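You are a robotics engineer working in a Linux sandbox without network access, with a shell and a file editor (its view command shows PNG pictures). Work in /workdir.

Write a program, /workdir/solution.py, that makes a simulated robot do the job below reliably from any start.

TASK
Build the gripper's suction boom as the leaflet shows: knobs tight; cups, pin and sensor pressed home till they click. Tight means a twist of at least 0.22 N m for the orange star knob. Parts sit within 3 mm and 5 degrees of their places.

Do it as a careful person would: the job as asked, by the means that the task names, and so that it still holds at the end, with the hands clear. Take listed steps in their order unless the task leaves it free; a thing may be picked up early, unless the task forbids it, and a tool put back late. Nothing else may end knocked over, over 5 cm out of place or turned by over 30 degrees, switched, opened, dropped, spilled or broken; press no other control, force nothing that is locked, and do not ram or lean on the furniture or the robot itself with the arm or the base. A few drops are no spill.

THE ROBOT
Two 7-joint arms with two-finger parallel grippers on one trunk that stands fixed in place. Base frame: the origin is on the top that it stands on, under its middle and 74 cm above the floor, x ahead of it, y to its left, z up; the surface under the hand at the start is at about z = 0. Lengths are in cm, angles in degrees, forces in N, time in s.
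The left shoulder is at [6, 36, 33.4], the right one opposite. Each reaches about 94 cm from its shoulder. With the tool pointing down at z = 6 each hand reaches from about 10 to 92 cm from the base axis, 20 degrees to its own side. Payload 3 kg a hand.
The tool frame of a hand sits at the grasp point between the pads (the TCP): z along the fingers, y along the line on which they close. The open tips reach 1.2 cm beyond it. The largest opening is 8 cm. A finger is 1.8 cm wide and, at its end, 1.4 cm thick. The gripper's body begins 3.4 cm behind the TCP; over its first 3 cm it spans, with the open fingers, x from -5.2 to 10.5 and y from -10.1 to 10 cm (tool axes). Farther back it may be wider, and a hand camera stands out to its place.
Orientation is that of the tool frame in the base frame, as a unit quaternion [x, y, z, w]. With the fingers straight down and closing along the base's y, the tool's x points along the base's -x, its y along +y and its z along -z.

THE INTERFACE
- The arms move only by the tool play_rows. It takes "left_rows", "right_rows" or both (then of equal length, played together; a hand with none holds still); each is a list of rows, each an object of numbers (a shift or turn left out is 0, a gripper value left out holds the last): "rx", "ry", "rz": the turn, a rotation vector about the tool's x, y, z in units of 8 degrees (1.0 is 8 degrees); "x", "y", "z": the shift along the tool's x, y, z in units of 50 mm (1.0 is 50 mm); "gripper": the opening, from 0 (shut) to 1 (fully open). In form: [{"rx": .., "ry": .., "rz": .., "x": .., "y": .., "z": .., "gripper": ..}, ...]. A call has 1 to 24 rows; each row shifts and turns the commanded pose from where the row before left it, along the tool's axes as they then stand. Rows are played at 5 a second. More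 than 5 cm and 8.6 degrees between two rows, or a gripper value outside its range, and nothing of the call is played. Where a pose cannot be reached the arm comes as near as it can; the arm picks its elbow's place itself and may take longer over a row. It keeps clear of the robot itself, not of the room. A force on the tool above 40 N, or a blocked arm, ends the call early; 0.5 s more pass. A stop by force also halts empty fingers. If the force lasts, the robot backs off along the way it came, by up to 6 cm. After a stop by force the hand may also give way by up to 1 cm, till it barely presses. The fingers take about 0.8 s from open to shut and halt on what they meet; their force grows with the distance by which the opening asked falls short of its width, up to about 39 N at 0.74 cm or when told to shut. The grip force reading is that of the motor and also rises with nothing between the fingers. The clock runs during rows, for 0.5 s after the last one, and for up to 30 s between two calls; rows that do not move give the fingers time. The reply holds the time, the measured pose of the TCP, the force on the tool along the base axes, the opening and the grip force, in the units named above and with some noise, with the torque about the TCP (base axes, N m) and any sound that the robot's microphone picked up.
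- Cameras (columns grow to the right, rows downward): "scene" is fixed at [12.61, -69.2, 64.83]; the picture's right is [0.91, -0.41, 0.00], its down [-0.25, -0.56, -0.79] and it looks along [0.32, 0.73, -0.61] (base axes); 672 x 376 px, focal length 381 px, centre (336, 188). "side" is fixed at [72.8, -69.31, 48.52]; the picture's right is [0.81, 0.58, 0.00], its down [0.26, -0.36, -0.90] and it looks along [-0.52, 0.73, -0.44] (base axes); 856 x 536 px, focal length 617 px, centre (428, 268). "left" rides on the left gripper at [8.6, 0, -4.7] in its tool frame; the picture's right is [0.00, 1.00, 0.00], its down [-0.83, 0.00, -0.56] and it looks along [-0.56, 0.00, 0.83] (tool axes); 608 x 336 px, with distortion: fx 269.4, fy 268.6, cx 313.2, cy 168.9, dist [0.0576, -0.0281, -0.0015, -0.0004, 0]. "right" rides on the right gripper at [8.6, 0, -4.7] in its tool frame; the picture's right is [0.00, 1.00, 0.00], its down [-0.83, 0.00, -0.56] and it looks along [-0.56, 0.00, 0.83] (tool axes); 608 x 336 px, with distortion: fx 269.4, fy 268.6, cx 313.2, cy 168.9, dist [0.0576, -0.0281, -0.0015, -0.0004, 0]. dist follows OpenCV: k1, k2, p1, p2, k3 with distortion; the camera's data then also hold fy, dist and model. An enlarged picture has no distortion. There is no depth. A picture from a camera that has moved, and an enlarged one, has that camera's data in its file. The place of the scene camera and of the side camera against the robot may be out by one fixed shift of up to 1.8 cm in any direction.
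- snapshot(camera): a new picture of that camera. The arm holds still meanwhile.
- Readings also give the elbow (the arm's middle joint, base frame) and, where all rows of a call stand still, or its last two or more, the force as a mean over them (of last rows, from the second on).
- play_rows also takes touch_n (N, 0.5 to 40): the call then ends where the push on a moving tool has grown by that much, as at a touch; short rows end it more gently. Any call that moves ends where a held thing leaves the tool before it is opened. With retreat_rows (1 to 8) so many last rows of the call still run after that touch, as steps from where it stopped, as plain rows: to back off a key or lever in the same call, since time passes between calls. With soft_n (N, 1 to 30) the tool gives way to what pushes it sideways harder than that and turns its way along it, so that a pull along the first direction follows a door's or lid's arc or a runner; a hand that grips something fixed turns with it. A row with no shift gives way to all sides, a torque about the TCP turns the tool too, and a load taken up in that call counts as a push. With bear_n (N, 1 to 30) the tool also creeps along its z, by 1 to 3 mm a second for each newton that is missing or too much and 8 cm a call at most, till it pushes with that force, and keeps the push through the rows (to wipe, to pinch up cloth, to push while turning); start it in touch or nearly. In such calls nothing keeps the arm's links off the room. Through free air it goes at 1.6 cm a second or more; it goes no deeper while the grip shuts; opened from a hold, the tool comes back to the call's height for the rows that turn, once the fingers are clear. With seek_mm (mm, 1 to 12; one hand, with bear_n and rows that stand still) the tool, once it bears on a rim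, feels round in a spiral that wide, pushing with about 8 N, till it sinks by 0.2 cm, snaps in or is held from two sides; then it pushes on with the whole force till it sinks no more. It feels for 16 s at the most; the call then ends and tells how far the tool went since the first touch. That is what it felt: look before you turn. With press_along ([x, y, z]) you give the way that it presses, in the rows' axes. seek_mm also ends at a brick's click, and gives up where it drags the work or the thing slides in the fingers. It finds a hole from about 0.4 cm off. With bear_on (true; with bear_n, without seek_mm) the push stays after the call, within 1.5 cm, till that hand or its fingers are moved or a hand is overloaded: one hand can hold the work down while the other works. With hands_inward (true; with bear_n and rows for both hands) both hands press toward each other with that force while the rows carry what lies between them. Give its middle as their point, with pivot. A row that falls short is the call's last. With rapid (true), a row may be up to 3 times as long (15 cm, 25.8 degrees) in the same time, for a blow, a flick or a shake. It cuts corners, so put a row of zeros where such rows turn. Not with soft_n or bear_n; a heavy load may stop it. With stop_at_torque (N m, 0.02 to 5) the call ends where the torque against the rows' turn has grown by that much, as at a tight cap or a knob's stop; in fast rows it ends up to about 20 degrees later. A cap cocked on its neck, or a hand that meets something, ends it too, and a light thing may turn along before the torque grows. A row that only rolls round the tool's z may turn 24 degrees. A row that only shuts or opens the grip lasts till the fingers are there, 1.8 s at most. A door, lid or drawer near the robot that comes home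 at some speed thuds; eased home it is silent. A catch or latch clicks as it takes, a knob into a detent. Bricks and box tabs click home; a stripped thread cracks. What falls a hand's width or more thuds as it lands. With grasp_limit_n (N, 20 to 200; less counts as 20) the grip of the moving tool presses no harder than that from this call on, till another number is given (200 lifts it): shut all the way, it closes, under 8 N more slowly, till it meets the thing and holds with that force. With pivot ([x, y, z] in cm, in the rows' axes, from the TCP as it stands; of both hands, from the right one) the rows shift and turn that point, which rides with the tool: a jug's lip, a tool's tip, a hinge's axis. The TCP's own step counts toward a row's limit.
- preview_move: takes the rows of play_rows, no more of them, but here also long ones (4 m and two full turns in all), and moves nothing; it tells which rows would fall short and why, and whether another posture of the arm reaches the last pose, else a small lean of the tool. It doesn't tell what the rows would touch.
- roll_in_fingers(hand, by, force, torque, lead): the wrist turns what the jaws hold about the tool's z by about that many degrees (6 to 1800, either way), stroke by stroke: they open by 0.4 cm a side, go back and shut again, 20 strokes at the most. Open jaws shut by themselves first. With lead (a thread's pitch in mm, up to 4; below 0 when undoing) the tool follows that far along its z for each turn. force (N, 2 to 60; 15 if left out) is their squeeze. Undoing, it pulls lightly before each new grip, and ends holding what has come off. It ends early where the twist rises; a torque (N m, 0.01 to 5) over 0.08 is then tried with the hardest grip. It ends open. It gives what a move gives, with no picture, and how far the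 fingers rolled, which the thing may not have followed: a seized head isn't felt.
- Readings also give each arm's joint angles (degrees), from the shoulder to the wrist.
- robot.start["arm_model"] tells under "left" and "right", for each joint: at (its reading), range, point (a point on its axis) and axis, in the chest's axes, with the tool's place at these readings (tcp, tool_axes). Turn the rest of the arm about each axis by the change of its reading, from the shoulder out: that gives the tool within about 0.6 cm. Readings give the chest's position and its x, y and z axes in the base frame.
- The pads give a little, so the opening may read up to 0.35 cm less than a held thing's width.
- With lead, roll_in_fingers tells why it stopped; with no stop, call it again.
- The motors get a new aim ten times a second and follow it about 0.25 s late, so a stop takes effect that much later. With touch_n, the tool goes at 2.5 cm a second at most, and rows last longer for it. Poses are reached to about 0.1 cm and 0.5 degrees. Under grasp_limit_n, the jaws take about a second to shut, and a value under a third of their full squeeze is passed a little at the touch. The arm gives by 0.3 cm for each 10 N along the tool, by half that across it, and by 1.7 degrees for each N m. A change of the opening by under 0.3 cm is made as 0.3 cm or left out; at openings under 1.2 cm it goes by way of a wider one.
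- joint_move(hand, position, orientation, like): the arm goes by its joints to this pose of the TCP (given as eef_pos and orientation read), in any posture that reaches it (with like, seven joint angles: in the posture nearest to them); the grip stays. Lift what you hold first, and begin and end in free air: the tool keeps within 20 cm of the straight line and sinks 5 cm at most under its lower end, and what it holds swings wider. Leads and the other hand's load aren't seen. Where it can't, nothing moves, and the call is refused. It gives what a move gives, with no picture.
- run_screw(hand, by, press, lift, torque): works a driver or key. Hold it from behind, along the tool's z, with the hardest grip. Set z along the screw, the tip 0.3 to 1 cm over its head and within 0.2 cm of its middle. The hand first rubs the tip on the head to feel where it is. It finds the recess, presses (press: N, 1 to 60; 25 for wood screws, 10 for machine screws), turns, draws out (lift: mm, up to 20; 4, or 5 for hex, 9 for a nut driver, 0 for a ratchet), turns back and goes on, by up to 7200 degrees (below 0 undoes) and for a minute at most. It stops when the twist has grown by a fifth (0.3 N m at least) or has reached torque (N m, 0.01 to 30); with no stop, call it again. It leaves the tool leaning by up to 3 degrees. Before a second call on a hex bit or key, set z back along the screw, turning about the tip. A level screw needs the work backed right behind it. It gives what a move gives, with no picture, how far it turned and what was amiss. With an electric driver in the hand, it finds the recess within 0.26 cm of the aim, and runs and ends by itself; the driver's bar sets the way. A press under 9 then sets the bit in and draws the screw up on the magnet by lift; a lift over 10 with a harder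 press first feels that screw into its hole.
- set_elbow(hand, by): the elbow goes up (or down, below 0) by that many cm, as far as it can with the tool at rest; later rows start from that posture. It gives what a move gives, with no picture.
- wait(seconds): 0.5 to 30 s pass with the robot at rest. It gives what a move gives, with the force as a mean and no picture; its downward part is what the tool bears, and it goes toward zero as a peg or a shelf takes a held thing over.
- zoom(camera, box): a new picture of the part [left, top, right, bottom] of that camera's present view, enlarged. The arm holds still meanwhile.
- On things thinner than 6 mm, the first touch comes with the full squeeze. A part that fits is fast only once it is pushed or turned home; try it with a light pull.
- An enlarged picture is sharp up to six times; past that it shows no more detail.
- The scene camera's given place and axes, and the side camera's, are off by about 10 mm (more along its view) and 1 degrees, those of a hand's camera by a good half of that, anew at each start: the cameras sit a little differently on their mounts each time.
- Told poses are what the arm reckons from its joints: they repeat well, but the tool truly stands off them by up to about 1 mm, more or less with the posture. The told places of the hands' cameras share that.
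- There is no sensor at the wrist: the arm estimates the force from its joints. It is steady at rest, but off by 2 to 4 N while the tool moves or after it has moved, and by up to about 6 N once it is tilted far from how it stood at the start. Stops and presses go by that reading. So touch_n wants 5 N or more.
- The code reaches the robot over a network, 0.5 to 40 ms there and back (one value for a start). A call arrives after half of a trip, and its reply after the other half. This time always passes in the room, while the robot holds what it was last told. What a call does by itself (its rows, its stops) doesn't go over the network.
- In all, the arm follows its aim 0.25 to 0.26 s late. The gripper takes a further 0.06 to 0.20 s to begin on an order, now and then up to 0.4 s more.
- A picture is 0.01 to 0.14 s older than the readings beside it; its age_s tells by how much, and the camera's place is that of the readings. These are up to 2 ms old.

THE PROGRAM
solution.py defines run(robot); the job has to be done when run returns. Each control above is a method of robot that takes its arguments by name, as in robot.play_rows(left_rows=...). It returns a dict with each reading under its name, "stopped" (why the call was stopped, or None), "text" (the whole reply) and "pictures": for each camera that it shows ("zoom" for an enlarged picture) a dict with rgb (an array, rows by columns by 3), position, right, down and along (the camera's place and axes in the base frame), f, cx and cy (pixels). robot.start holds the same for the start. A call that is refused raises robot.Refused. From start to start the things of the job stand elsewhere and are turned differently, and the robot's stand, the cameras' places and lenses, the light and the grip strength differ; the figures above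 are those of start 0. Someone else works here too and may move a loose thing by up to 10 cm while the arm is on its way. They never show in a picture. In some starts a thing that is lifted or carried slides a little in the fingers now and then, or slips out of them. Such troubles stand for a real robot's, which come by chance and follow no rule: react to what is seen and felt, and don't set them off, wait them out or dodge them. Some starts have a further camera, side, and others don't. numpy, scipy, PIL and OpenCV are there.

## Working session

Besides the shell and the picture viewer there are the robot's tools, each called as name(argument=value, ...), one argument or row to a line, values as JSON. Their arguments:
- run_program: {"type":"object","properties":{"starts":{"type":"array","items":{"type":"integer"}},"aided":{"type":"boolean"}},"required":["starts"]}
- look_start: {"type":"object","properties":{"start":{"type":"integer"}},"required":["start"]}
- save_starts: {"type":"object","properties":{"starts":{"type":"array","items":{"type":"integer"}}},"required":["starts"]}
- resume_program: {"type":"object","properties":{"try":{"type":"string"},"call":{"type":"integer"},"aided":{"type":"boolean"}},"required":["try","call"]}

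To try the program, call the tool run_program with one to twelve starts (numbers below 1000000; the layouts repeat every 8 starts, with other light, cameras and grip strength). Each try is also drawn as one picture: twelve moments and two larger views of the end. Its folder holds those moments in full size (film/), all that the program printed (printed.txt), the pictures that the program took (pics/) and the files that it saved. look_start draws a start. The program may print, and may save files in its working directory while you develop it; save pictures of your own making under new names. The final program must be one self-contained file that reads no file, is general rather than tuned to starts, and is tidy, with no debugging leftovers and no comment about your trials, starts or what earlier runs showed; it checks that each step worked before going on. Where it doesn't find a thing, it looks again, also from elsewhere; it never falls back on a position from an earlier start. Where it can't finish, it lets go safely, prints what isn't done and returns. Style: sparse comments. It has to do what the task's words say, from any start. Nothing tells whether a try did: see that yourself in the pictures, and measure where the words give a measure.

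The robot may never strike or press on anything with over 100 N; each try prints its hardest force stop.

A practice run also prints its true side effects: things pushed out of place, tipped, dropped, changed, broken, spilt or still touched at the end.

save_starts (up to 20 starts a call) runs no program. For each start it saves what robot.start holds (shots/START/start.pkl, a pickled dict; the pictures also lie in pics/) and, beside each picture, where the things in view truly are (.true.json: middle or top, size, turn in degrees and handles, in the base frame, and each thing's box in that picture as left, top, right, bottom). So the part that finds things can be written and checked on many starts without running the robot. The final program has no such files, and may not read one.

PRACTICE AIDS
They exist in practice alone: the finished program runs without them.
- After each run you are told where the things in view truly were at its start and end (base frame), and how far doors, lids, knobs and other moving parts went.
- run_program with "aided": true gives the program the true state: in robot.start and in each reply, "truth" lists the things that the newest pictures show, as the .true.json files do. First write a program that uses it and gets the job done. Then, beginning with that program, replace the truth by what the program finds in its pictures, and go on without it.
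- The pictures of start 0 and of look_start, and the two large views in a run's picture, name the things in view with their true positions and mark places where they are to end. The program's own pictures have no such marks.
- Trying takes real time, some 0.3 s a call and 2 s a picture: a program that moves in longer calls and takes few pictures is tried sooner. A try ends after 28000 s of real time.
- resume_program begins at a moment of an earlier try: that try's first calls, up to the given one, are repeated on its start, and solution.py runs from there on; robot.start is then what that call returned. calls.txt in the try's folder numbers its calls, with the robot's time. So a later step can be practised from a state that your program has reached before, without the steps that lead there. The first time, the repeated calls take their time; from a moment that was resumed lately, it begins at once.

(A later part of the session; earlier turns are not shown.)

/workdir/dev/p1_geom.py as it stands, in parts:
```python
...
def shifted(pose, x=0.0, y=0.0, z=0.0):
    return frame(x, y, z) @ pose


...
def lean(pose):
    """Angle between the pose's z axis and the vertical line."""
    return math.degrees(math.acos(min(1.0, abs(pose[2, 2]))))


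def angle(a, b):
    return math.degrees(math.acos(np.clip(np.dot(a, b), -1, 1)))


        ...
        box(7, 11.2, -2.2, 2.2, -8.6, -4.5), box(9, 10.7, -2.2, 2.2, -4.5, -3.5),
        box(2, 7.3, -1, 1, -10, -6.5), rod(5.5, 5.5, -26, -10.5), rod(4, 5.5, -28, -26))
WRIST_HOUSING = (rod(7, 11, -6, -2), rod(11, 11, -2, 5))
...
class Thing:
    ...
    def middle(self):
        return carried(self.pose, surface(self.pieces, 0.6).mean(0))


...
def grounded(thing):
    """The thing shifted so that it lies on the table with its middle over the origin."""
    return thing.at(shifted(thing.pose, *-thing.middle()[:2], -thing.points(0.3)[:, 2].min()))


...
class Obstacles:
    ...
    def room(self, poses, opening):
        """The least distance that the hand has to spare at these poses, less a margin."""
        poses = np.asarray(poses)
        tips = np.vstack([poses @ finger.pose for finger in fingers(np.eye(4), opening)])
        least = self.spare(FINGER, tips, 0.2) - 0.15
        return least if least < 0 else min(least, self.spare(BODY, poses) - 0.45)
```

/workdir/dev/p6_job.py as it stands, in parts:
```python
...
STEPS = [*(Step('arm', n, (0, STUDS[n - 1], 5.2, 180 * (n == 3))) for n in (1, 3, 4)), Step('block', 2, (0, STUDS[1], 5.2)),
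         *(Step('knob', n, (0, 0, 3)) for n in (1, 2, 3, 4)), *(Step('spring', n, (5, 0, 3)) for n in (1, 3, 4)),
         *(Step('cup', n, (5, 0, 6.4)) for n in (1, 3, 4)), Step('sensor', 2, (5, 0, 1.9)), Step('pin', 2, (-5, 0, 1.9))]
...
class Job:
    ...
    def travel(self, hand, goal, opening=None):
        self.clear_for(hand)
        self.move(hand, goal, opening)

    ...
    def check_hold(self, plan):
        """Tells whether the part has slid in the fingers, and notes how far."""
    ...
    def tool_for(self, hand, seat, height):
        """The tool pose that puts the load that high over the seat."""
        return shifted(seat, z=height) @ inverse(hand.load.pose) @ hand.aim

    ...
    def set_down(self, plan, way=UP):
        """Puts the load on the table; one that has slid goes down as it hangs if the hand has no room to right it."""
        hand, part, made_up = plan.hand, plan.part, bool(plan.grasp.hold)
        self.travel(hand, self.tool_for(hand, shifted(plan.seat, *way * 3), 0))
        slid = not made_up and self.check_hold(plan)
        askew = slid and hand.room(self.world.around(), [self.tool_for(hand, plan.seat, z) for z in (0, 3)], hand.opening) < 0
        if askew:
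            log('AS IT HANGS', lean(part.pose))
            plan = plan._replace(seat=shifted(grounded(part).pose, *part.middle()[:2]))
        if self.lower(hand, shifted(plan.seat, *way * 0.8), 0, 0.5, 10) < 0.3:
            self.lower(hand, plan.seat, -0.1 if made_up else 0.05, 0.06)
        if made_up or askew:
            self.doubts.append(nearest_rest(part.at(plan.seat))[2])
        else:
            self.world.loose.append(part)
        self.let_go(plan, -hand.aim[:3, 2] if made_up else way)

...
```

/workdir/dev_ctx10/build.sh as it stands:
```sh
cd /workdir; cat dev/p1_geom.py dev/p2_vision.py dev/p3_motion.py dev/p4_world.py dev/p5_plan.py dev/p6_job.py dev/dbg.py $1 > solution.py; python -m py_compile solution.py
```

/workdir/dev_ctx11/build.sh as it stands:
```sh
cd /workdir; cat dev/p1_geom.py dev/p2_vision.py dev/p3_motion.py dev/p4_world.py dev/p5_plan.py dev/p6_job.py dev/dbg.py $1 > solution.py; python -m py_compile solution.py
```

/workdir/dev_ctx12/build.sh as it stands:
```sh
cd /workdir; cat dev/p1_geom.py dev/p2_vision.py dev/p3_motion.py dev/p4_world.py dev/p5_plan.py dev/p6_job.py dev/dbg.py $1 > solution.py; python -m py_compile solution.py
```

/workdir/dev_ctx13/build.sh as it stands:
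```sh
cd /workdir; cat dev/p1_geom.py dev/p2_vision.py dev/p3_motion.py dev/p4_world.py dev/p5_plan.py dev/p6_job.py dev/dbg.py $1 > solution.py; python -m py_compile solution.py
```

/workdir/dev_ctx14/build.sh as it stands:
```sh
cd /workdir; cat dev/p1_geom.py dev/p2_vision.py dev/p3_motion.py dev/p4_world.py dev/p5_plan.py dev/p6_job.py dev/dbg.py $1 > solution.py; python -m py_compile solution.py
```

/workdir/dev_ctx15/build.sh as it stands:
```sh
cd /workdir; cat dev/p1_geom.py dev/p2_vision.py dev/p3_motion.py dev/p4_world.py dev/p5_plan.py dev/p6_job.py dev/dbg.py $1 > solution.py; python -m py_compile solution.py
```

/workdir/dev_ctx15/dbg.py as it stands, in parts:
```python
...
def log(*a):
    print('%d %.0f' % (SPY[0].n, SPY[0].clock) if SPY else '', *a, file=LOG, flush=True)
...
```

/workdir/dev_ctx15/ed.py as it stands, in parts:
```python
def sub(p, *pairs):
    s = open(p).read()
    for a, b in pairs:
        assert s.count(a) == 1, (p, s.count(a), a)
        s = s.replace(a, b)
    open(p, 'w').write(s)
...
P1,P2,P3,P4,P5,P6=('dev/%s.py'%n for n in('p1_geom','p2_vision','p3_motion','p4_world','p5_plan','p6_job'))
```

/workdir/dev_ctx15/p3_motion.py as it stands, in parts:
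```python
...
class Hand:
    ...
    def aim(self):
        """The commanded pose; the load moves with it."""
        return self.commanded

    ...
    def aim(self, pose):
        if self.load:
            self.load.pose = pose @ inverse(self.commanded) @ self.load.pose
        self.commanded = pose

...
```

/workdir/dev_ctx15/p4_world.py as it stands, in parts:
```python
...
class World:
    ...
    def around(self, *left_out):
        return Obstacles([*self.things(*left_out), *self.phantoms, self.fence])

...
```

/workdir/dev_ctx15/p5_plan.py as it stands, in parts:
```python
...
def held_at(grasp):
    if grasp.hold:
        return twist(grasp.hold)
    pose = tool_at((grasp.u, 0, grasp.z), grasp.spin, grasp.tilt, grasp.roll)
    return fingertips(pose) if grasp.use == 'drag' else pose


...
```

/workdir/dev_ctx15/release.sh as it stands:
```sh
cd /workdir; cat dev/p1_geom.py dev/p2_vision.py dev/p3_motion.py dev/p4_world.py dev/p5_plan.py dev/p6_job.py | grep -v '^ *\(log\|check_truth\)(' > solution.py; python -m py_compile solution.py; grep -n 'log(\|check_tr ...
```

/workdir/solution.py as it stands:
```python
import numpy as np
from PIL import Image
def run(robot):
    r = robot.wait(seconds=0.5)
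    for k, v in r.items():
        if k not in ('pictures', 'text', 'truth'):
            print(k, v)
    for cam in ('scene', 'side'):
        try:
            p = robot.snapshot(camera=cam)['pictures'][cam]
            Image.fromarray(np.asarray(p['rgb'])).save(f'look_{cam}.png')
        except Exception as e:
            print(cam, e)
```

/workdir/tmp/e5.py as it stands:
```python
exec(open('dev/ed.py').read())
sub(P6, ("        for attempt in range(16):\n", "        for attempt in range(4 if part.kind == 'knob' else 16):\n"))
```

```bash
cd /workdir && sed -i 's/, rod(4, 5.5, -28, -26))/)/' dev/p1_geom.py && python - <<'EOF'
exec(open('dev/ed.py').read())
sub(P6, ("""        self.travel(hand, self.tool_for(hand, shifted(plan.seat, *way * 3), 0))
        slid = not made_up and self.check_hold(plan)
        askew = slid and hand.room(self.world.around(), [self.tool_for(hand, plan.seat, z) for z in (0, 3)], hand.opening) < 0
        if askew:
            log('AS IT HANGS', lean(part.pose))
            plan = plan._replace(seat=shifted(grounded(part).pose, *part.middle()[:2]))
""", """        self.travel(hand, shifted(plan.seat @ held_at(plan.grasp), *way * 3))
        if not made_up:
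            self.check_hold(plan)
        righted = [self.tool_for(hand, plan.seat, height) for height in (0, 3)]
        askew = angle(righted[0][:3, 2], hand.aim[:3, 2]) > 3 and hand.room(self.world.around(), righted, hand.opening) < 0
        if askew:
            log('AS IT HANGS', lean(part.pose))
            plan = plan._replace(seat=shifted(grounded(part).pose, *(part.middle() - way * 3)[:2]))
"""))
EOF
diff dev_ctx15/p1_geom.py dev/p1_geom.py; diff dev_ctx15/p6_job.py dev/p6_job.py; cat dev/x15.py | head -40; cat dev/dbg.py | head -70
```

```text
156c156
< FOREARM_TUBE = (rod(7.5, 7.5, 0, 30),)
---
> FOREARM_TUBE = (rod(7.5, 7.5, 0, 30), box(-6, 6, -14.5, 0, -5.5, 14))
447a448
>         """Puts the load on the table; one that has slid goes down as it hangs if the hand has no room to right it."""
449c450
<         self.travel(hand, self.tool_for(hand, shifted(plan.seat, *way * 3), 0))
---
>         self.travel(hand, shifted(plan.seat @ held_at(plan.grasp), *way * 3))
451a453,457
>         righted = [self.tool_for(hand, plan.seat, height) for height in (0, 3)]
>         askew = angle(righted[0][:3, 2], hand.aim[:3, 2]) > 3 and hand.room(self.world.around(), righted, hand.opening) < 0
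>         if askew:
>             log('AS IT HANGS', lean(part.pose))
>             plan = plan._replace(seat=shifted(grounded(part).pose, *(part.middle() - way * 3)[:2]))
454c460
<         if made_up:
---
>         if made_up or askew:

# knob troubles: 1 left on its thread, 2 left loose on the stud, 3 and 4 aimed off
_survey = Job.survey
def survey(self):
    _survey(self)
    self.steps = [s for s in STEPS if s.kind in ('arm', 'block', 'knob')]
Job.survey = survey
SEEN = Counter()
_mount, _screw, _thread, _insert = Job.mount, Job.screw_down, Job.start_thread, Job.insert
def mount(self, plan, step):
    SEEN[step] += 1; Job.case = step.stud if step.kind == 'knob' and SEEN[step] == 1 else 0
    try: _mount(self, plan, step)
    finally: Job.case = 0
def screw_down(self, plan):
    if Job.case in (1, 2): raise Trouble('forced')
    return _screw(self, plan)
def start_thread(plan, h=None):
    return True if Job.case == 2 else _thread(plan, h)
def insert(self, plan, fasten=None):
    if Job.case in (3, 4): plan = plan._replace(seat=shifted(plan.seat, *carried(frame(yaw=np.random.uniform(0, 360)), (0.2, 0, 0))))
    return _insert(self, plan, fasten)
Job.case = 0; Job.mount = mount; Job.screw_down = screw_down; Job.start_thread = staticmethod(start_thread); Job.insert = insert

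# ---- dev only
import pickle, time, traceback
np.set_printoptions(precision=2, suppress=True, linewidth=200)
LOG = open('log.txt', 'w')
class Spy:
    def __init__(s, robot):
        s.r = robot; s.start = robot.start; s.Refused = robot.Refused; s.n = 0; s.clock = 0; s.truth = None; s.said = {}
    def __getattr__(s, name):
        def f(**k):
            try:
                r = getattr(s.r, name)(**k)
            except s.r.Refused as e:
                s.n += 1
                log('REFUSED', name, e); raise
            s.n += 1
            s.clock = r.get('clock', s.clock)
            if 'truth' in r and name in ('zoom', 'snapshot'):
                T = r['truth']; s.truth = T['things'] if isinstance(T, dict) else T
            if name == 'preview_move':
                if 'fall short' in r['text']: log('  preview', ' '.join(r['text'].split())[:170])
            elif 'left_eef_pos' in r:
                h = 'left' if 'left_rows' in k or k.get('hand') == 'left' else 'right'
                extra = {a: v for a, v in r.items() if not a.startswith(('left_', 'right_', 'chest', 'left joints', 'right joints', 'stopped', 'stops so', 'head pan')) and a not in ('text', 'truth', 'pictures', 'clock')}
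                extra = {a: v for a, v in extra.items() if s.said.get(a) != v or a == 'heard'}; s.said.update(extra)
                R = Rotation.from_quat(r[h + '_orientation']).as_matrix()
                log('  ', h[0], len(k.get(h + '_rows', [])), {a: v for a, v in k.items() if 'rows' not in a and name != 'joint_move'} or ('JM' if name == 'joint_move' else ''), r[h + '_eef_pos'], 'yaw %.0f lean %.0f' % (np.degrees(np.arctan2(-R[0, 1], R[1, 1])), np.degrees(np.arccos(min(1, -R[2, 2])))), 'F', r[h + '_wrist_force'], 'Tz', r[h + '_torque'][2], 'op', r[h + '_opening'], r[h + '_grip_force'], 'E', np.round(r[h + '_elbow']).astype(int), 'sw %.0f q3 %.0f' % (swivel(h, r), r[h + '_joint angles'][2]),
                    (r['stopped'] or '').replace('the force on the tool changed by as much as was asked', 'TOUCH').split('; the comm')[0][:200], extra or '')
            return r
        return f
SPY = []
def swivel(h, r):
    S = np.array([6, 36 if h == 'left' else -36, 33.4]); u = np.array(r[h + '_eef_pos']) - 20.7 * Rotation.from_quat(r[h + '_orientation']).as_matrix()[:, 2] - S
    u /= np.linalg.norm(u); side = np.cross((0, 0, 1), u); side /= np.linalg.norm(side); e = r[h + '_elbow'] - S
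    return np.degrees(np.arctan2(e @ side, e @ np.cross(u, side)))
def log(*a):
    print('%d %.0f' % (SPY[0].n, SPY[0].clock) if SPY else '', *a, file=LOG, flush=True)
def dump(x):
    def plain(v):
        if isinstance(v, Thing): return ('T', v.kind, v.pose, [tuple(q) for q in v.pieces])
        return [plain(w) for w in v] if isinstance(v, (list, tuple)) else v
    name = 'd%04d.pkl' % SPY[0].n
    pickle.dump(plain(x), open(name, 'wb')); return name
def xyy(T):
    return np.r_[T[:3, 3], np.degrees(np.arctan2(T[1, 0], T[0, 0])), np.degrees(np.arccos(np.clip(T[2, 2], -1, 1)))]
_picture = Hand.picture
def picture(self, *a, **k):
    p = _picture(self, *a, **k)
    ok, png = cv2.imencode('.png', p.rgb[:, :, ::-1])
    p.name = 'p%04d' % SPY[0].n
    p.truth = SPY[0].truth
    pickle.dump(dict(png=png, f=p.f, cx=p.centre[0], cy=p.centre[1], side=self.side, tool=p.tool, opening=self.opening, mount=self.mount, told=self.told_mount, truth=SPY[0].truth, load=None if self.load is None else (self.load.kind, self.load.pose)), open(p.name + '.pkl', 'wb'))
    log('PIC', p.name, self.side, 'f %.0f' % p.f)
    return p
Hand.picture = picture
KN = {'black cup arm': 'arm', 'yellow stem spring': 'spring', 'red locator block': 'block', 'blue bellows cup': 'cup', 'tall locating pin': 'pin', 'orange-tipped sensor': 'sensor', 'orange star knob': 'knob'}
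MID = {'arm': (2.3, 0, 3.65), 'block': (0, 0, 1.5), 'knob': (0, 0, 1.2), 'spring': (0, 0, 1.65), 'cup': (0, 0, 2.05), 'pin': (0, 0, 5.05), 'sensor': (0, 0, 4.05)}
def check_truth(thing, picture):
    T = [t for t in getattr(picture, 'truth', None) or [] if KN.get(t['name']) == thing.kind]
    if T:
        m = carried(thing.pose, MID[thing.kind])
        t = min(T, key=lambda t: np.linalg.norm(m - t['centre']))
        sy = SYMMETRY.get(thing.kind)
        log('    truth err', m - t['centre'], 'yaw %.1f' % ((xyy(thing.pose)[3] - t['yaw'] - 90 - 30 * (sy == 60) + sy / 2) % sy - sy / 2) if sy else '', 'tilt', t['tilt'], 'vs %.1f' % xyy(thing.pose)[4])
_run = run
def run(robot):
    robot = Spy(robot); SPY.append(robot)
    t0 = time.process_time()
    _run(robot)
    log('END', time.process_time() - t0)
```

```bash
cd /workdir && cat > dev/x17.py <<'EOF'

_survey = Job.survey
def survey(self):
    _survey(self)
    self.steps = STEPS[:1]
Job.survey = survey
EOF
sh dev/build.sh dev/x17.py && python - <<'EOF'
s=open('solution.py').read()
a="askew = angle(righted[0][:3, 2], hand.aim[:3, 2]) > 3 and hand.room(self.world.around(), righted, hand.opening) < 0"
assert a in s
s=s.replace(a, a+"; log('RIGHTED', angle(righted[0][:3, 2], hand.aim[:3, 2]), hand.room(self.world.around(), righted, hand.opening)); askew = askew or not made_up and np.random.rand() < 0.7")
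open('solution.py','w').write(s)
EOF
```

```text
(no output)
```

run_program(
  starts=[102,103],
)

```text
start 102: the program ran to its end; ended at 274 s after 182 calls; force stops 0; side effects: none; picture: runs/055_start102/film.png
truly, at the start (base frame, cm): black cup arm middle [17.4, 19.3, 3.7], turned -123.0 degrees; yellow stem spring middle [43.0, 18.6, 1.7], turned -92.0 degrees; black cup arm middle [30.5, 23.6, 3.7], turned -68.0 degrees; yellow stem spring middle [46.7, 27.1, 1.7], turned -101.0 degrees; black cup arm middle [31.8, 34.4, 3.7], turned -79.0 degrees; yellow stem spring middle [51.8, 28.9, 1.7], turned -115.0 degrees; red locator block middle [32.3, -33.4, 1.5], turned -88.0 degrees; blue bellows cup middle [43.0, -29.0, 2.9], turned -90.0 degrees; blue bellows cup middle [43.0, -37.0, 2.9], turned -90.0 degrees; blue bellows cup middle [43.0, -45.0, 2.9], turned -90.0 degrees; tall locating pin middle [26.0, -47.0, 5.6], turned -90.0 degrees; orange-tipped sensor middle [32.0, -47.0, 4.6], turned -90.0 degrees; orange star knob middle [34.1, -3.4, 1.2], turned -84.0 degrees; orange star knob middle [42.3, 6.7, 1.2], turned -87.0 degrees; orange star knob middle [39.9, -6.1, 1.2], turned -92.0 degrees; orange star knob middle [45.7, -5.9, 1.2], turned -115.0 degrees
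truly, at the end (base frame, cm): black cup arm middle [17.4, 19.3, 3.7], turned -123.0 degrees; yellow stem spring middle [43.0, 18.6, 1.7], turned -92.0 degrees; black cup arm middle [32.3, 9.5, 8.9], turned -90.0 degrees; yellow stem spring middle [46.7, 27.1, 1.7], turned -101.0 degrees; black cup arm middle [31.8, 34.4, 3.7], turned -79.0 degrees; yellow stem spring middle [51.8, 28.9, 1.7], turned -115.0 degrees; red locator block middle [32.3, -33.4, 1.5], turned -88.0 degrees; blue bellows cup middle [43.0, -29.0, 2.9], turned -90.0 degrees; blue bellows cup middle [43.0, -37.0, 2.9], turned -90.0 degrees; blue bellows cup middle [43.0, -45.0, 2.9], turned -90.0 degrees; tall locating pin middle [26.0, -47.0, 5.6], turned -90.0 degrees; orange-tipped sensor middle [32.0, -47.0, 4.6], turned -90.0 degrees; orange star knob middle [56.3, -54.3, 1.2], turned -151.0 degrees; orange star knob middle [42.3, 6.7, 1.2], turned -87.0 degrees; orange star knob middle [39.9, -6.1, 1.2], turned -92.0 degrees; orange star knob middle [45.7, -5.9, 1.2], turned -115.0 degrees
The boom is built.

start 103: the program ran to its end; ended at 248 s after 228 calls; force stops 0; side effects: none; picture: runs/055_start103/film.png
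truly, at the start (base frame, cm): black cup arm middle [21.7, 30.0, 3.7], turned -91.0 degrees; yellow stem spring middle [38.8, 27.3, 1.7], turned -87.0 degrees; black cup arm middle [25.1, 39.1, 3.7], turned -93.0 degrees; yellow stem spring middle [49.7, 36.0, 1.7], turned -117.0 degrees; black cup arm middle [31.6, 46.8, 3.7], turned -64.0 degrees; yellow stem spring middle [47.1, 30.5, 1.7], turned -76.0 degrees; red locator block middle [28.5, -27.2, 1.5], turned -68.0 degrees; blue bellows cup middle [43.0, -19.0, 2.9], turned -90.0 degrees; blue bellows cup middle [43.0, -27.0, 2.9], turned -90.0 degrees; blue bellows cup middle [43.0, -35.0, 2.9], turned -90.0 degrees; tall locating pin middle [26.0, -37.0, 5.6], turned -90.0 degrees; orange-tipped sensor middle [32.0, -37.0, 4.6], turned -90.0 degrees; orange star knob middle [42.2, 22.7, 1.2], turned -82.0 degrees; orange star knob middle [33.6, 14.2, 1.2], turned -71.0 degrees; orange star knob middle [36.4, 7.8, 1.2], turned -97.0 degrees; orange star knob middle [36.8, -7.4, 1.2], turned -116.0 degrees
truly, at the end (base frame, cm): black cup arm middle [21.7, 30.0, 3.7], turned -91.0 degrees; yellow stem spring middle [38.8, 27.3, 1.7], turned -87.0 degrees; black cup arm middle [25.1, 39.1, 3.7], turned -93.0 degrees; yellow stem spring middle [49.7, 36.0, 1.7], turned -117.0 degrees; black cup arm middle [32.3, 19.5, 8.9], turned -90.0 degrees; yellow stem spring middle [47.1, 30.5, 1.7], turned -76.0 degrees; red locator block middle [28.5, -27.2, 1.5], turned -68.0 degrees; blue bellows cup middle [43.0, -19.0, 2.9], turned -90.0 degrees; blue bellows cup middle [43.0, -27.0, 2.9], turned -90.0 degrees; blue bellows cup middle [43.0, -35.0, 2.9], turned -90.0 degrees; tall locating pin middle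 [26.0, -37.0, 5.6], turned -90.0 degrees; orange-tipped sensor middle [32.0, -37.0, 4.6], turned -90.0 degrees; orange star knob middle [42.2, 22.7, 1.2], turned -82.0 degrees; orange star knob middle [46.0, 15.0, 1.2], turned -92.0 degrees; orange star knob middle [40.0, 7.1, 1.2], turned -150.0 degrees; orange star knob middle [36.8, -7.4, 1.2], turned -116.0 degrees
The boom is built.
```

```bash
cd /workdir; for s in 102 103; do grep -n "RIGHTED\|HANGS\|PLAN\|TROUBLE\|ENTER\|SLID\|HOLD\|leant" runs/055_start$s/log.txt | cut -c1-220; echo; done
```

```text
87:91 135 PLAN knob right stage 6.66 [  0.     2.8    3.32  20.   -24.     0.     0.     1.83] carry 0 lean 24 24 [0. 0. 1.] [ 41.99 -15.02   0.    10.     0.  ]
101:104 149 HOLD knob [0.33 0.95 6.  ] [-0.08 -0.03 -1.19] [ -0.53 -24.04   0.  ] [0.49 0.95 5.85]
102:104 149 SLID
103:104 149 RIGHTED 24.148342139117563 -1.6990234375
104:104 149 AS IT HANGS 24.1490897655408
115:116 163 ENTER knob [ 44.03 -15.66   1.42] None False
120:122 176 PLAN knob right stage 8.83 [0.   0.   3.4  0.   0.   0.   0.   0.07] carry [ -0.     0.     1.8   92.1  -92.1   51.05] lean 0 42 [0. 0. 1.] [ 56.14 -54.72   0.19 -30.    16.  ]
134:135 200 RIGHTED 0.14358211166876897 0.7892578125
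145:147 216 ENTER knob [ 56.26 -54.28   1.25] None False
154:157 236 PLAN arm right mount 0.48 [5.  5.  1.2 0.  0.  0.  0.  0. ] mount 0 lean 0 0 [0. 0. 1.] [29.98  9.47  5.2  -0.05  0.  ]
169:171 253 HOLD arm [  0.56   0.86 104.  ] [ 0.    0.01 -0.03] [ 0.06 -0.04  0.05] [  0.56   0.86 104.  ]

83:135 125 PLAN knob left stage 3.57 [  0.     2.3    2.97   0.   -45.     0.     0.     0.  ] carry 0 lean 45 45 [0. 0. 1.] [ 40.     7.03   0.   -30.     0.  ]
97:148 139 HOLD knob [ 0.47  0.99 60.  ] [ 0.01 -0.01 -0.01] [0.07 1.95 0.  ] [ 0.49  0.99 59.85]
98:148 139 RIGHTED 0.26632908957558526 0.8498046875
99:148 139 AS IT HANGS 0.2513845187901241
110:160 155 ENTER knob [39.97  7.04  1.25] None False
115:166 166 PLAN knob left stage 4.55 [  0.     2.3    3.18  10.   -24.     0.     0.     0.67] carry 0 lean 24 24 [ 0.41 -0.01  0.91] [ 45.99  15.03   0.   -40.     0.  ]
129:179 179 HOLD knob [0.03 1.   9.6 ] [ 0.72 -0.   -2.06] [ 0.39 -2.65 -0.  ] [0.19 1.   9.6 ]
130:179 179 RIGHTED 0.026015454945050198 1.821484375
131:179 179 AS IT HANGS 0.06342874468961794
142:191 195 ENTER knob [46.06 14.98  1.25] None False
150:200 208 PLAN arm left mount 0.69 [  5.    5.    1.2   0.  -12.    0.    0.    0. ] mount 0 lean 12 12 [0. 0. 1.] [30.01 19.52  5.2   0.01  0.  ]
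165:214 225 HOLD arm [  0.54   1.   104.  ] [ 0.05 -0.01 -0.1 ] [-0.17  1.43 -0.22] [  0.55   1.   103.48]
```

```bash
cd /workdir && sh dev/release.sh; python dev/unused.py; awk 'length>130 {print FILENAME": "FNR}' solution.py; wc solution.py; grep -n "open(\|pickle\|print(\|import \|truth\|TODO\|start [0-9]" solution.py; python -m pyflakes solution.py 2>&1 | head; cat dev/p2_vision.py | grep -v '^ *log('
```

```text
unused in start_thread {'_height'}
unused in fault {'_hand', '_pose'}
  2577  15527 131331 solution.py
5:import heapq
6:import math
7:from collections import Counter, namedtuple
8:from contextlib import suppress
9:from functools import cached_property, lru_cache
10:from itertools import islice, product, repeat
12:import cv2
13:import numpy as np
14:from scipy.optimize import least_squares
15:from scipy.spatial import ConvexHull
16:from scipy.spatial.transform import Rotation
2574:        print(f'Stopped: {trouble}')
2577:    print('Not done: ' + '; '.join(undone) if undone else 'The boom is built.')
python3.13: No module named pyflakes

# ---------------------------------------------------------------- pictures

HUES = {'red': (-3, 11), 'orange': (22, 12), 'yellow': (56, 22), 'blue': (222, 26)}
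RAY_STEPS = np.r_[np.geomspace(0.006, 0.3, 28), np.linspace(0.32, 0.9, 30)]


def ramp(value, low, high):
    return np.clip((value - low) / (high - low), 0, 1)


class Picture:
    """An undistorted picture of a hand camera with its colour and edge maps."""

    def __init__(self, data, hand, tool, opening):
        self.rgb, self.f = data['rgb'], data['f']
        self.centre = np.array([data['cx'], data['cy']], float)
        self.size = np.array(self.rgb.shape[1::-1])
        self.hand, self.tool = hand, tool
        self.fingers = fingers(tool, opening)

    @property
    def camera(self):
        return self.tool @ self.hand.mount

    def project(self, points, camera=None):
        local = carried(inverse(self.camera if camera is None else camera), points)
        return local[..., :2] / np.maximum(local[..., 2:], 0.1) * self.f + self.centre

    def on_level(self, pixels, z):
        eye = self.camera
        rays = np.c_[(np.atleast_2d(pixels) - self.centre) / self.f, np.ones(len(np.atleast_2d(pixels)))] @ eye[:3, :3].T
        return eye[:3, 3] + rays * (z - eye[2, 3]) / np.minimum(rays[:, 2:], -0.05)

    def shows(self, points, things):
        """Which of the points lie in the picture with none of the things in front."""
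        pixels = self.project(points)
        seen = ((pixels > 3) & (pixels < self.size - 4)).all(1)
        rays = points[seen, None] + (self.camera[:3, 3] - points[seen, None]) * RAY_STEPS[:, None]
        seen[seen] = distance([*self.fingers, *things], rays, 0.0).min(1, initial=0) > -0.02
        return seen

    @lru_cache(24)
    def colour(self, name, blur=0):
        """How surely each pixel has that colour, from 0 to 1."""
        if blur:
            return cv2.GaussianBlur(self.colour(name), (0, 0), blur)
        rgb = cv2.GaussianBlur(self.rgb.astype(np.float32), (0, 0), 0.9)
        hue, saturation, bright = cv2.split(cv2.cvtColor(rgb, cv2.COLOR_RGB2HSV))
        if name in HUES:
            # Where its red is clipped, orange turns toward yellow.
            middle, half = (value + 7 * ramp(bright, 232, 250) * (name == 'orange') for value in HUES[name])
            vivid = ramp(saturation, 0.5, 0.62) if name == 'blue' else ramp(saturation, 0.28, 0.45)
            return ramp(np.abs(wrap(hue - middle)), half + 4, half - 4) * ramp(bright, 20, 40) * vivid
        red, green, blue = cv2.split(np.log(rgb + 12))
        dull = ramp(green - (red + blue) / 2, 0.17, 0.09) * ramp(saturation * bright, 85, 55) * ramp(red - blue, 0.6, 0.4)
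        return dull * {'black': 0.6 + 0.4 * ramp(bright, 150, 100), 'grey': ramp(bright, 35, 70), 'steel': 1}[name]

    @lru_cache(9)
    def slopes(self, blur):
        """Colour gradients, scaled so that every clear edge peaks at about 1."""
        smooth = cv2.GaussianBlur(np.sqrt(self.rgb.astype(np.float32) + 4), (0, 0), blur)
        gx, gy = (cv2.Sobel(smooth, -1, k, 1 - k, scale=(blur + 0.6) / 8) for k in (1, 0))
        peak = cv2.dilate(np.sqrt((gx ** 2 + gy ** 2).sum(2)), np.ones((2 * blur + 7, 2 * blur + 7)))
        gain = 1 / np.sqrt(cv2.blur(peak, (3, 3)) ** 2 + 0.5 ** 2)[..., None]
        return gx * gain, gy * gain

    def silhouette(self, things, grow):
        mask = np.zeros(self.rgb.shape[:2], np.uint8)
        for thing in things:
            for piece in thing.pieces:
                points = carried(thing.pose, skin(piece, 1.0))
                points = points[carried(inverse(self.camera), points)[:, 2] > 1]
                if len(points):
                    cv2.fillConvexPoly(mask, cv2.convexHull(self.project(points).round().astype(np.int32)), 1)
        return cv2.dilate(mask, np.ones((2 * grow + 1, 2 * grow + 1), np.uint8)) > 0


def sample(image, pixels, beyond=0.0):
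    return cv2.remap(image, pixels.astype(np.float32), None, cv2.INTER_LINEAR, borderValue=beyond)


def edges_of(thing, eye, spacing):
    """Points and directions of the thing's edges and of its outline as seen from eye."""
    if thing.marks:
        return carried(thing.pose, thing.marks[0]), thing.marks[1] @ thing.pose[:3, :3].T
    eye = carried(inverse(thing.pose), eye)
    points, directions = [], []
    for piece in thing.pieces:
        for z in {piece.z0, piece.z1}:
            ring, along = rim(piece, z, spacing)
            for other in thing.pieces:
                if piece.hu and other.hu and other.colour == piece.colour and other is not piece:
                    apart = piece_distance(other, ring) > 0.01
                    ring, along = ring[apart], along[apart]
            points.append(ring)
            directions.append(along)
        height = piece.z1 - piece.z0
        if height and not piece.lobes:
            if piece.hu:
                feet = tops = [(a * piece.hu, b * piece.hv) for a in (-1, 1) for b in (-1, 1)]
            else:
                u, v = eye[0] - piece.u, eye[1] - piece.v
                cosine = (piece.r0 + (piece.r1 - piece.r0) * (eye[2] - piece.z0) / height) / (math.hypot(u, v) + 1e-6)
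                angles = [math.atan2(v, u) + s * math.acos(cosine) for s in (-1, 1)] if abs(cosine) < 1 else []
                feet, tops = ([(r * math.cos(a), r * math.sin(a)) for a in angles] for r in (piece.r0, piece.r1))
            count = math.ceil(height / spacing)
            for foot, top in zip(feet, tops):
                foot, top = np.r_[foot, piece.z0], np.r_[top, piece.z1]
                points.append(foot + (piece.u, piece.v, 0) + np.outer(np.arange(count) + 0.5, top - foot) / count)
                directions.append(np.tile(top - foot, (count, 1)))
    directions = np.vstack(directions) @ thing.pose[:3, :3].T
    return carried(thing.pose, np.vstack(points)), directions / np.linalg.norm(directions, axis=1, keepdims=True)


def marked(thing, picture):
    """The thing with the edges that the picture shows on it in place of those of its shape."""
    points = np.vstack([thing.points(0.06), edges_of(thing, picture.camera[:3, 3], 0.03)[0]])
    points = points[np.random.default_rng(0).permutation(len(points))[:30000]]
    gx, gy = (sample(slope, picture.project(points)[None])[0] for slope in picture.slopes(1))
    xx, xy, yy = (gx * gx).sum(1), (gx * gy).sum(1), (gy * gy).sum(1)
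    strong = np.flatnonzero(np.hypot(xx - yy, 2 * xy) > 0.5)
    strong = strong[picture.shows(points[strong], [thing])][:400]
    angles = np.arctan2(2 * xy, xx - yy)[strong] / 2
    along = np.c_[-np.sin(angles), np.cos(angles)] @ picture.camera[:3, :2].T
    return Thing(thing.kind, thing.pose, marks=(carried(inverse(thing.pose), points[strong]), along @ thing.pose[:3, :3]))


@lru_cache(None)
def paint(pieces, spacing):
    """For each colour, points just under the surface of the pieces that have it."""
    result = {}
    for piece in pieces:
        if piece.colour and piece.z1 > piece.z0:
            inset = min(0.15, (piece.z1 - piece.z0) / 3)
            core = piece._replace(z0=piece.z0 + inset, z1=piece.z1 - inset, **{
                name: getattr(piece, name) - inset for name in ('hu', 'hv', 'r0', 'r1') if getattr(piece, name)})
            points = skin(core, spacing)
            for mark in pieces:
                if mark.z1 == mark.z0:
                    points = points[piece_distance(mark._replace(z0=-9, z1=99), points) > 0.05]
            result.setdefault(piece.colour, []).append(points)
    return {colour: np.vstack(points) for colour, points in result.items()}


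class Template:
    """The edges and colours that a picture should show of some things."""

    def __init__(self, picture, things, others):
        self.picture = picture
        everything = [*things, *others]
        spacing = round(0.08 * math.sqrt(extent(things)), 2)
        points, directions = map(np.vstack, zip(*(edges_of(t, picture.camera[:3, 3], spacing) for t in things)))
        seen = picture.shows(points, everything)
        self.edges, self.directions = points[seen], directions[seen]
        self.colours, self.count, self.grain = [], 0, 2.5 * spacing
        for thing in things:
            for colour, points in paint(thing.pieces, self.grain).items():
                points = carried(thing.pose, points)
                rest = tuple(piece for piece in thing.pieces if piece.colour != colour and piece.z1 > piece.z0)
                cover = [t for t in everything if t is not thing] + ([Thing('', thing.pose, rest)] if rest else [])
                points = points[picture.shows(points, cover)]
                if len(points):
                    self.colours.append((colour, points))
                    self.count += len(points)
        self.length = len(self.edges) * spacing
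        self.scale = picture.f / np.linalg.norm(things[0].middle() - picture.camera[:3, 3])

    def match(self, motions, blur):
        """For each motion of the things, the shares of edge and of colour that the picture bears out."""
        picture = self.picture
        poses = (inverse(picture.camera) @ motions).astype(np.float32)

        def pixels(points):
            local = points.astype(np.float32) @ poses[:, :3, :3].transpose(0, 2, 1) + poses[:, None, :3, 3]
            return local[..., :2] / np.maximum(local[..., 2:], 0.1) * np.float32(picture.f) + np.float32(picture.centre)

        at = pixels(self.edges)
        along = pixels(self.edges + 0.1 * self.directions) - at
        along /= np.linalg.norm(along, axis=2, keepdims=True) + 1e-6
        gx, gy = (sample(slope, at) for slope in picture.slopes(blur))
        across = np.linalg.norm(gx * along[..., 1:] - gy * along[..., :1], axis=2)
        strength = np.maximum(across - np.linalg.norm(gx * along[..., :1] + gy * along[..., 1:], axis=2), 0)
        edge = (strength ** 1.5).mean(1)
        if not self.count:
            return edge, edge * 0 + 1
        return edge, sum(sample(picture.colour(c, blur), pixels(p)).sum(1) for c, p in self.colours) / self.count


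Fit = namedtuple('Fit', 'motion edge colour length')


def fit(things, pictures, others, spread, pivot=None, rounds=10, tries=250):
    """Finds the rigid motion of the things, within spread about the pivot, that matches the pictures best."""
    pivot = frame(*things[0].middle()) if pivot is None else pivot
    spread = np.array(spread, float)
    free = np.flatnonzero(spread)
    lever = spread * np.repeat([1, math.radians(extent(things) / 3)], 3)
    rng = np.random.default_rng(0)

    def motions(draws):
        deltas = np.zeros((len(draws), 6))
        deltas[:, free] = draws * spread[free]
        result = np.tile(np.eye(4), (len(draws), 1, 1))
        result[:, :3, :3] = Rotation.from_rotvec(deltas[:, 3:], degrees=True).as_matrix()
        result[:, :3, 3] = deltas[:, :3]
        return pivot @ result @ inverse(pivot)

    mean, cover = np.zeros(len(free)), np.eye(len(free))
    for step in range(rounds):
        if step in (0, rounds // 2):
            start = motions(mean[None])[0]
            moved = [thing.at(start @ thing.pose) for thing in things]
            templates = [Template(picture, moved, others) for picture in pictures]
            templates = [t for t in templates if len(t.edges) > 8]
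            if not templates:
                return Fit(start, 0.0, 0.0, 0.0)
            weights = np.array([t.length for t in templates]) / sum(t.length for t in templates)
        draws = rng.multivariate_normal(mean, cover, tries * (2 if step == 0 else 1))
        draws[0] = mean
        trial = motions(draws) @ inverse(start)
        wander = (np.sqrt(np.diag(cover)) * lever[free]).max() * min(1.0, 2.5 - 2.5 * (step + 1) / rounds)
        score = -0.004 * (draws ** 2).sum(1)
        for template, weight in zip(templates, weights):
            blur = min((1, 2, 4, 8), key=lambda b: abs(b - 0.35 * wander * template.scale))
            edge, colour = template.match(trial, blur)
            score += weight * (edge + (0.6 if step < rounds // 2 else 0.2) * colour)
        best = draws[np.argsort(-score)[:tries // 10]]
        cover = 0.25 * cover + 0.9 * np.cov(best.T).reshape(cover.shape) + 0.3 * np.outer(*[best.mean(0) - mean] * 2)
        mean = best.mean(0)
    motion = motions(mean[None])
    edge, colour = weights @ np.array([t.match(motion @ inverse(start), 1) for t in templates])[..., 0]
    return Fit(motion[0], float(edge), float(colour), sum(t.length for t in templates))


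GRID = 0.4
XS, YS = np.arange(4, 80, GRID), np.arange(-66, 74, GRID)


def ground_map(pictures, images, known, heights):
    """The mean of the pictures' images over each place of the table at these heights, leaving out the known things."""
    cells = np.stack(np.meshgrid(XS, YS, heights, indexing='ij'), -1).reshape(len(XS), -1, 3)
    total, count = np.zeros((2, *cells.shape[:2]), np.float32)
    for picture, image in zip(pictures, images):
        pixels = picture.project(cells)
        valid = sample(1 - picture.silhouette([*picture.fingers, *known], 1).astype(np.float32), pixels)
        valid *= ((pixels > 0) & (pixels < picture.size - 1)).all(2)
        total += valid * sample(image, pixels)
        count += valid
    total, count = (sums.reshape(len(XS), len(YS), -1).sum(2) for sums in (total, count))
    return total / np.maximum(count, len(heights) / 2)


def peaks_of(scores, least):
    peaks = np.argwhere((scores >= cv2.dilate(scores, np.ones((7, 7)))) & (scores > least))
    return sorted(peaks, key=lambda peak: -scores[tuple(peak)])


def sightings(thing, colour, pictures, known, yaws, least):
    """Poses on the table where the pictures, less the known things, have a patch of the thing's colour and form."""
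    points = carried(thing.pose, paint(thing.pieces, GRID / 2)[colour])
    share = ground_map(pictures, [picture.colour(colour) for picture in pictures], known, [np.percentile(points[:, 2], 75)])
    half = math.ceil(np.abs(points[:, :2]).max() * 1.2 / GRID) + 5
    scores = []
    for yaw in yaws:
        body = np.zeros((2 * half + 1, 2 * half + 1), np.float32)
        body[tuple(np.round(carried(frame(yaw=yaw), points)[:, :2] / GRID).astype(int).T + half)] = 1
        halo = cv2.dilate(body, np.ones((7, 7))) - cv2.dilate(body, np.ones((3, 3)))
        scores.append(cv2.filter2D(share, -1, body / body.sum() - 0.8 * halo / halo.sum(), borderType=cv2.BORDER_CONSTANT))
    best, turn = np.max(scores, 0), np.argmax(scores, 0)
    return [(float(best[i, j]), frame(XS[i], YS[j], 0, yaws[turn[i, j]]) @ thing.pose) for i, j in peaks_of(best, least)]


def posts(pictures, known, level):
    """Poses at that level where something slim stands, of whatever colour."""
    def streaks(picture):
        rgb = np.ascontiguousarray(picture.rgb)
        contrast = np.abs(np.log((rgb + 12.0) / (cv2.medianBlur(rgb, 25) + 12.0))).max(2)
        return cv2.GaussianBlur(ramp(contrast, 0.15, 0.45).astype(np.float32), (0, 0), 2)

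    share = ground_map(pictures, map(streaks, pictures), known, level + np.linspace(1.3, 8.3, 6))
    share -= cv2.blur(share, (15, 15))
    poses = (frame(XS[i], YS[j], level) for i, j in peaks_of(share, 0.1))
    return (pose for pose in poses if distance(known, pose[:3, 3] + np.outer(range(3, 10), UP)).min() > 0.6)


def stands_out(thing, colour, pictures, others):
    """Whether the thing's colour sets it off from the free ground round it."""
    body, ring, area = [], [], 0
    for picture in pictures:
        free = ~picture.silhouette([*picture.fingers, *others], 2)
        scale = picture.f / math.dist(thing.middle(), picture.camera[:3, 3])
        own, near, far = (picture.silhouette([thing], int(width * scale)) for width in (0, 0.4, 1))
        body.extend(picture.colour(colour)[own & free])
        ring.extend(picture.colour(colour)[far & ~near & free])
        area += own.sum()
    return sum(body) - 2 * len(body) * np.mean(ring or 1) > 0.12 * area


def dark_spots(picture, width):
    """Middles of the dark round spots that are about width pixels wide."""
    grey = cv2.GaussianBlur(picture.rgb.astype(np.float32).mean(2), (0, 0), 0.7)
    size = int(1.2 * width) * 2 + 1
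    ground = cv2.morphologyEx(grey, cv2.MORPH_CLOSE, cv2.getStructuringElement(cv2.MORPH_ELLIPSE, (size, size)))
    _, _, stats, middles = cv2.connectedComponentsWithStats((grey < 0.55 * ground).astype(np.uint8))
    left, top, wide, high, area = stats.T
    good = (area > 0.3 * width ** 2) & (area < 1.6 * width ** 2) & (area > 0.66 * wide * high)
    good &= (left > 1) & (top > 1) & (left + wide < picture.size[0] - 1) & (top + high < picture.size[1] - 1)
    return middles[good]
```

```bash
cd /workdir && cp solution.py dev/release_ctx16.py && md5sum solution.py
```

```text
9303f6c6f7bcad473ab7fe7ef8cc6456  solution.py
```

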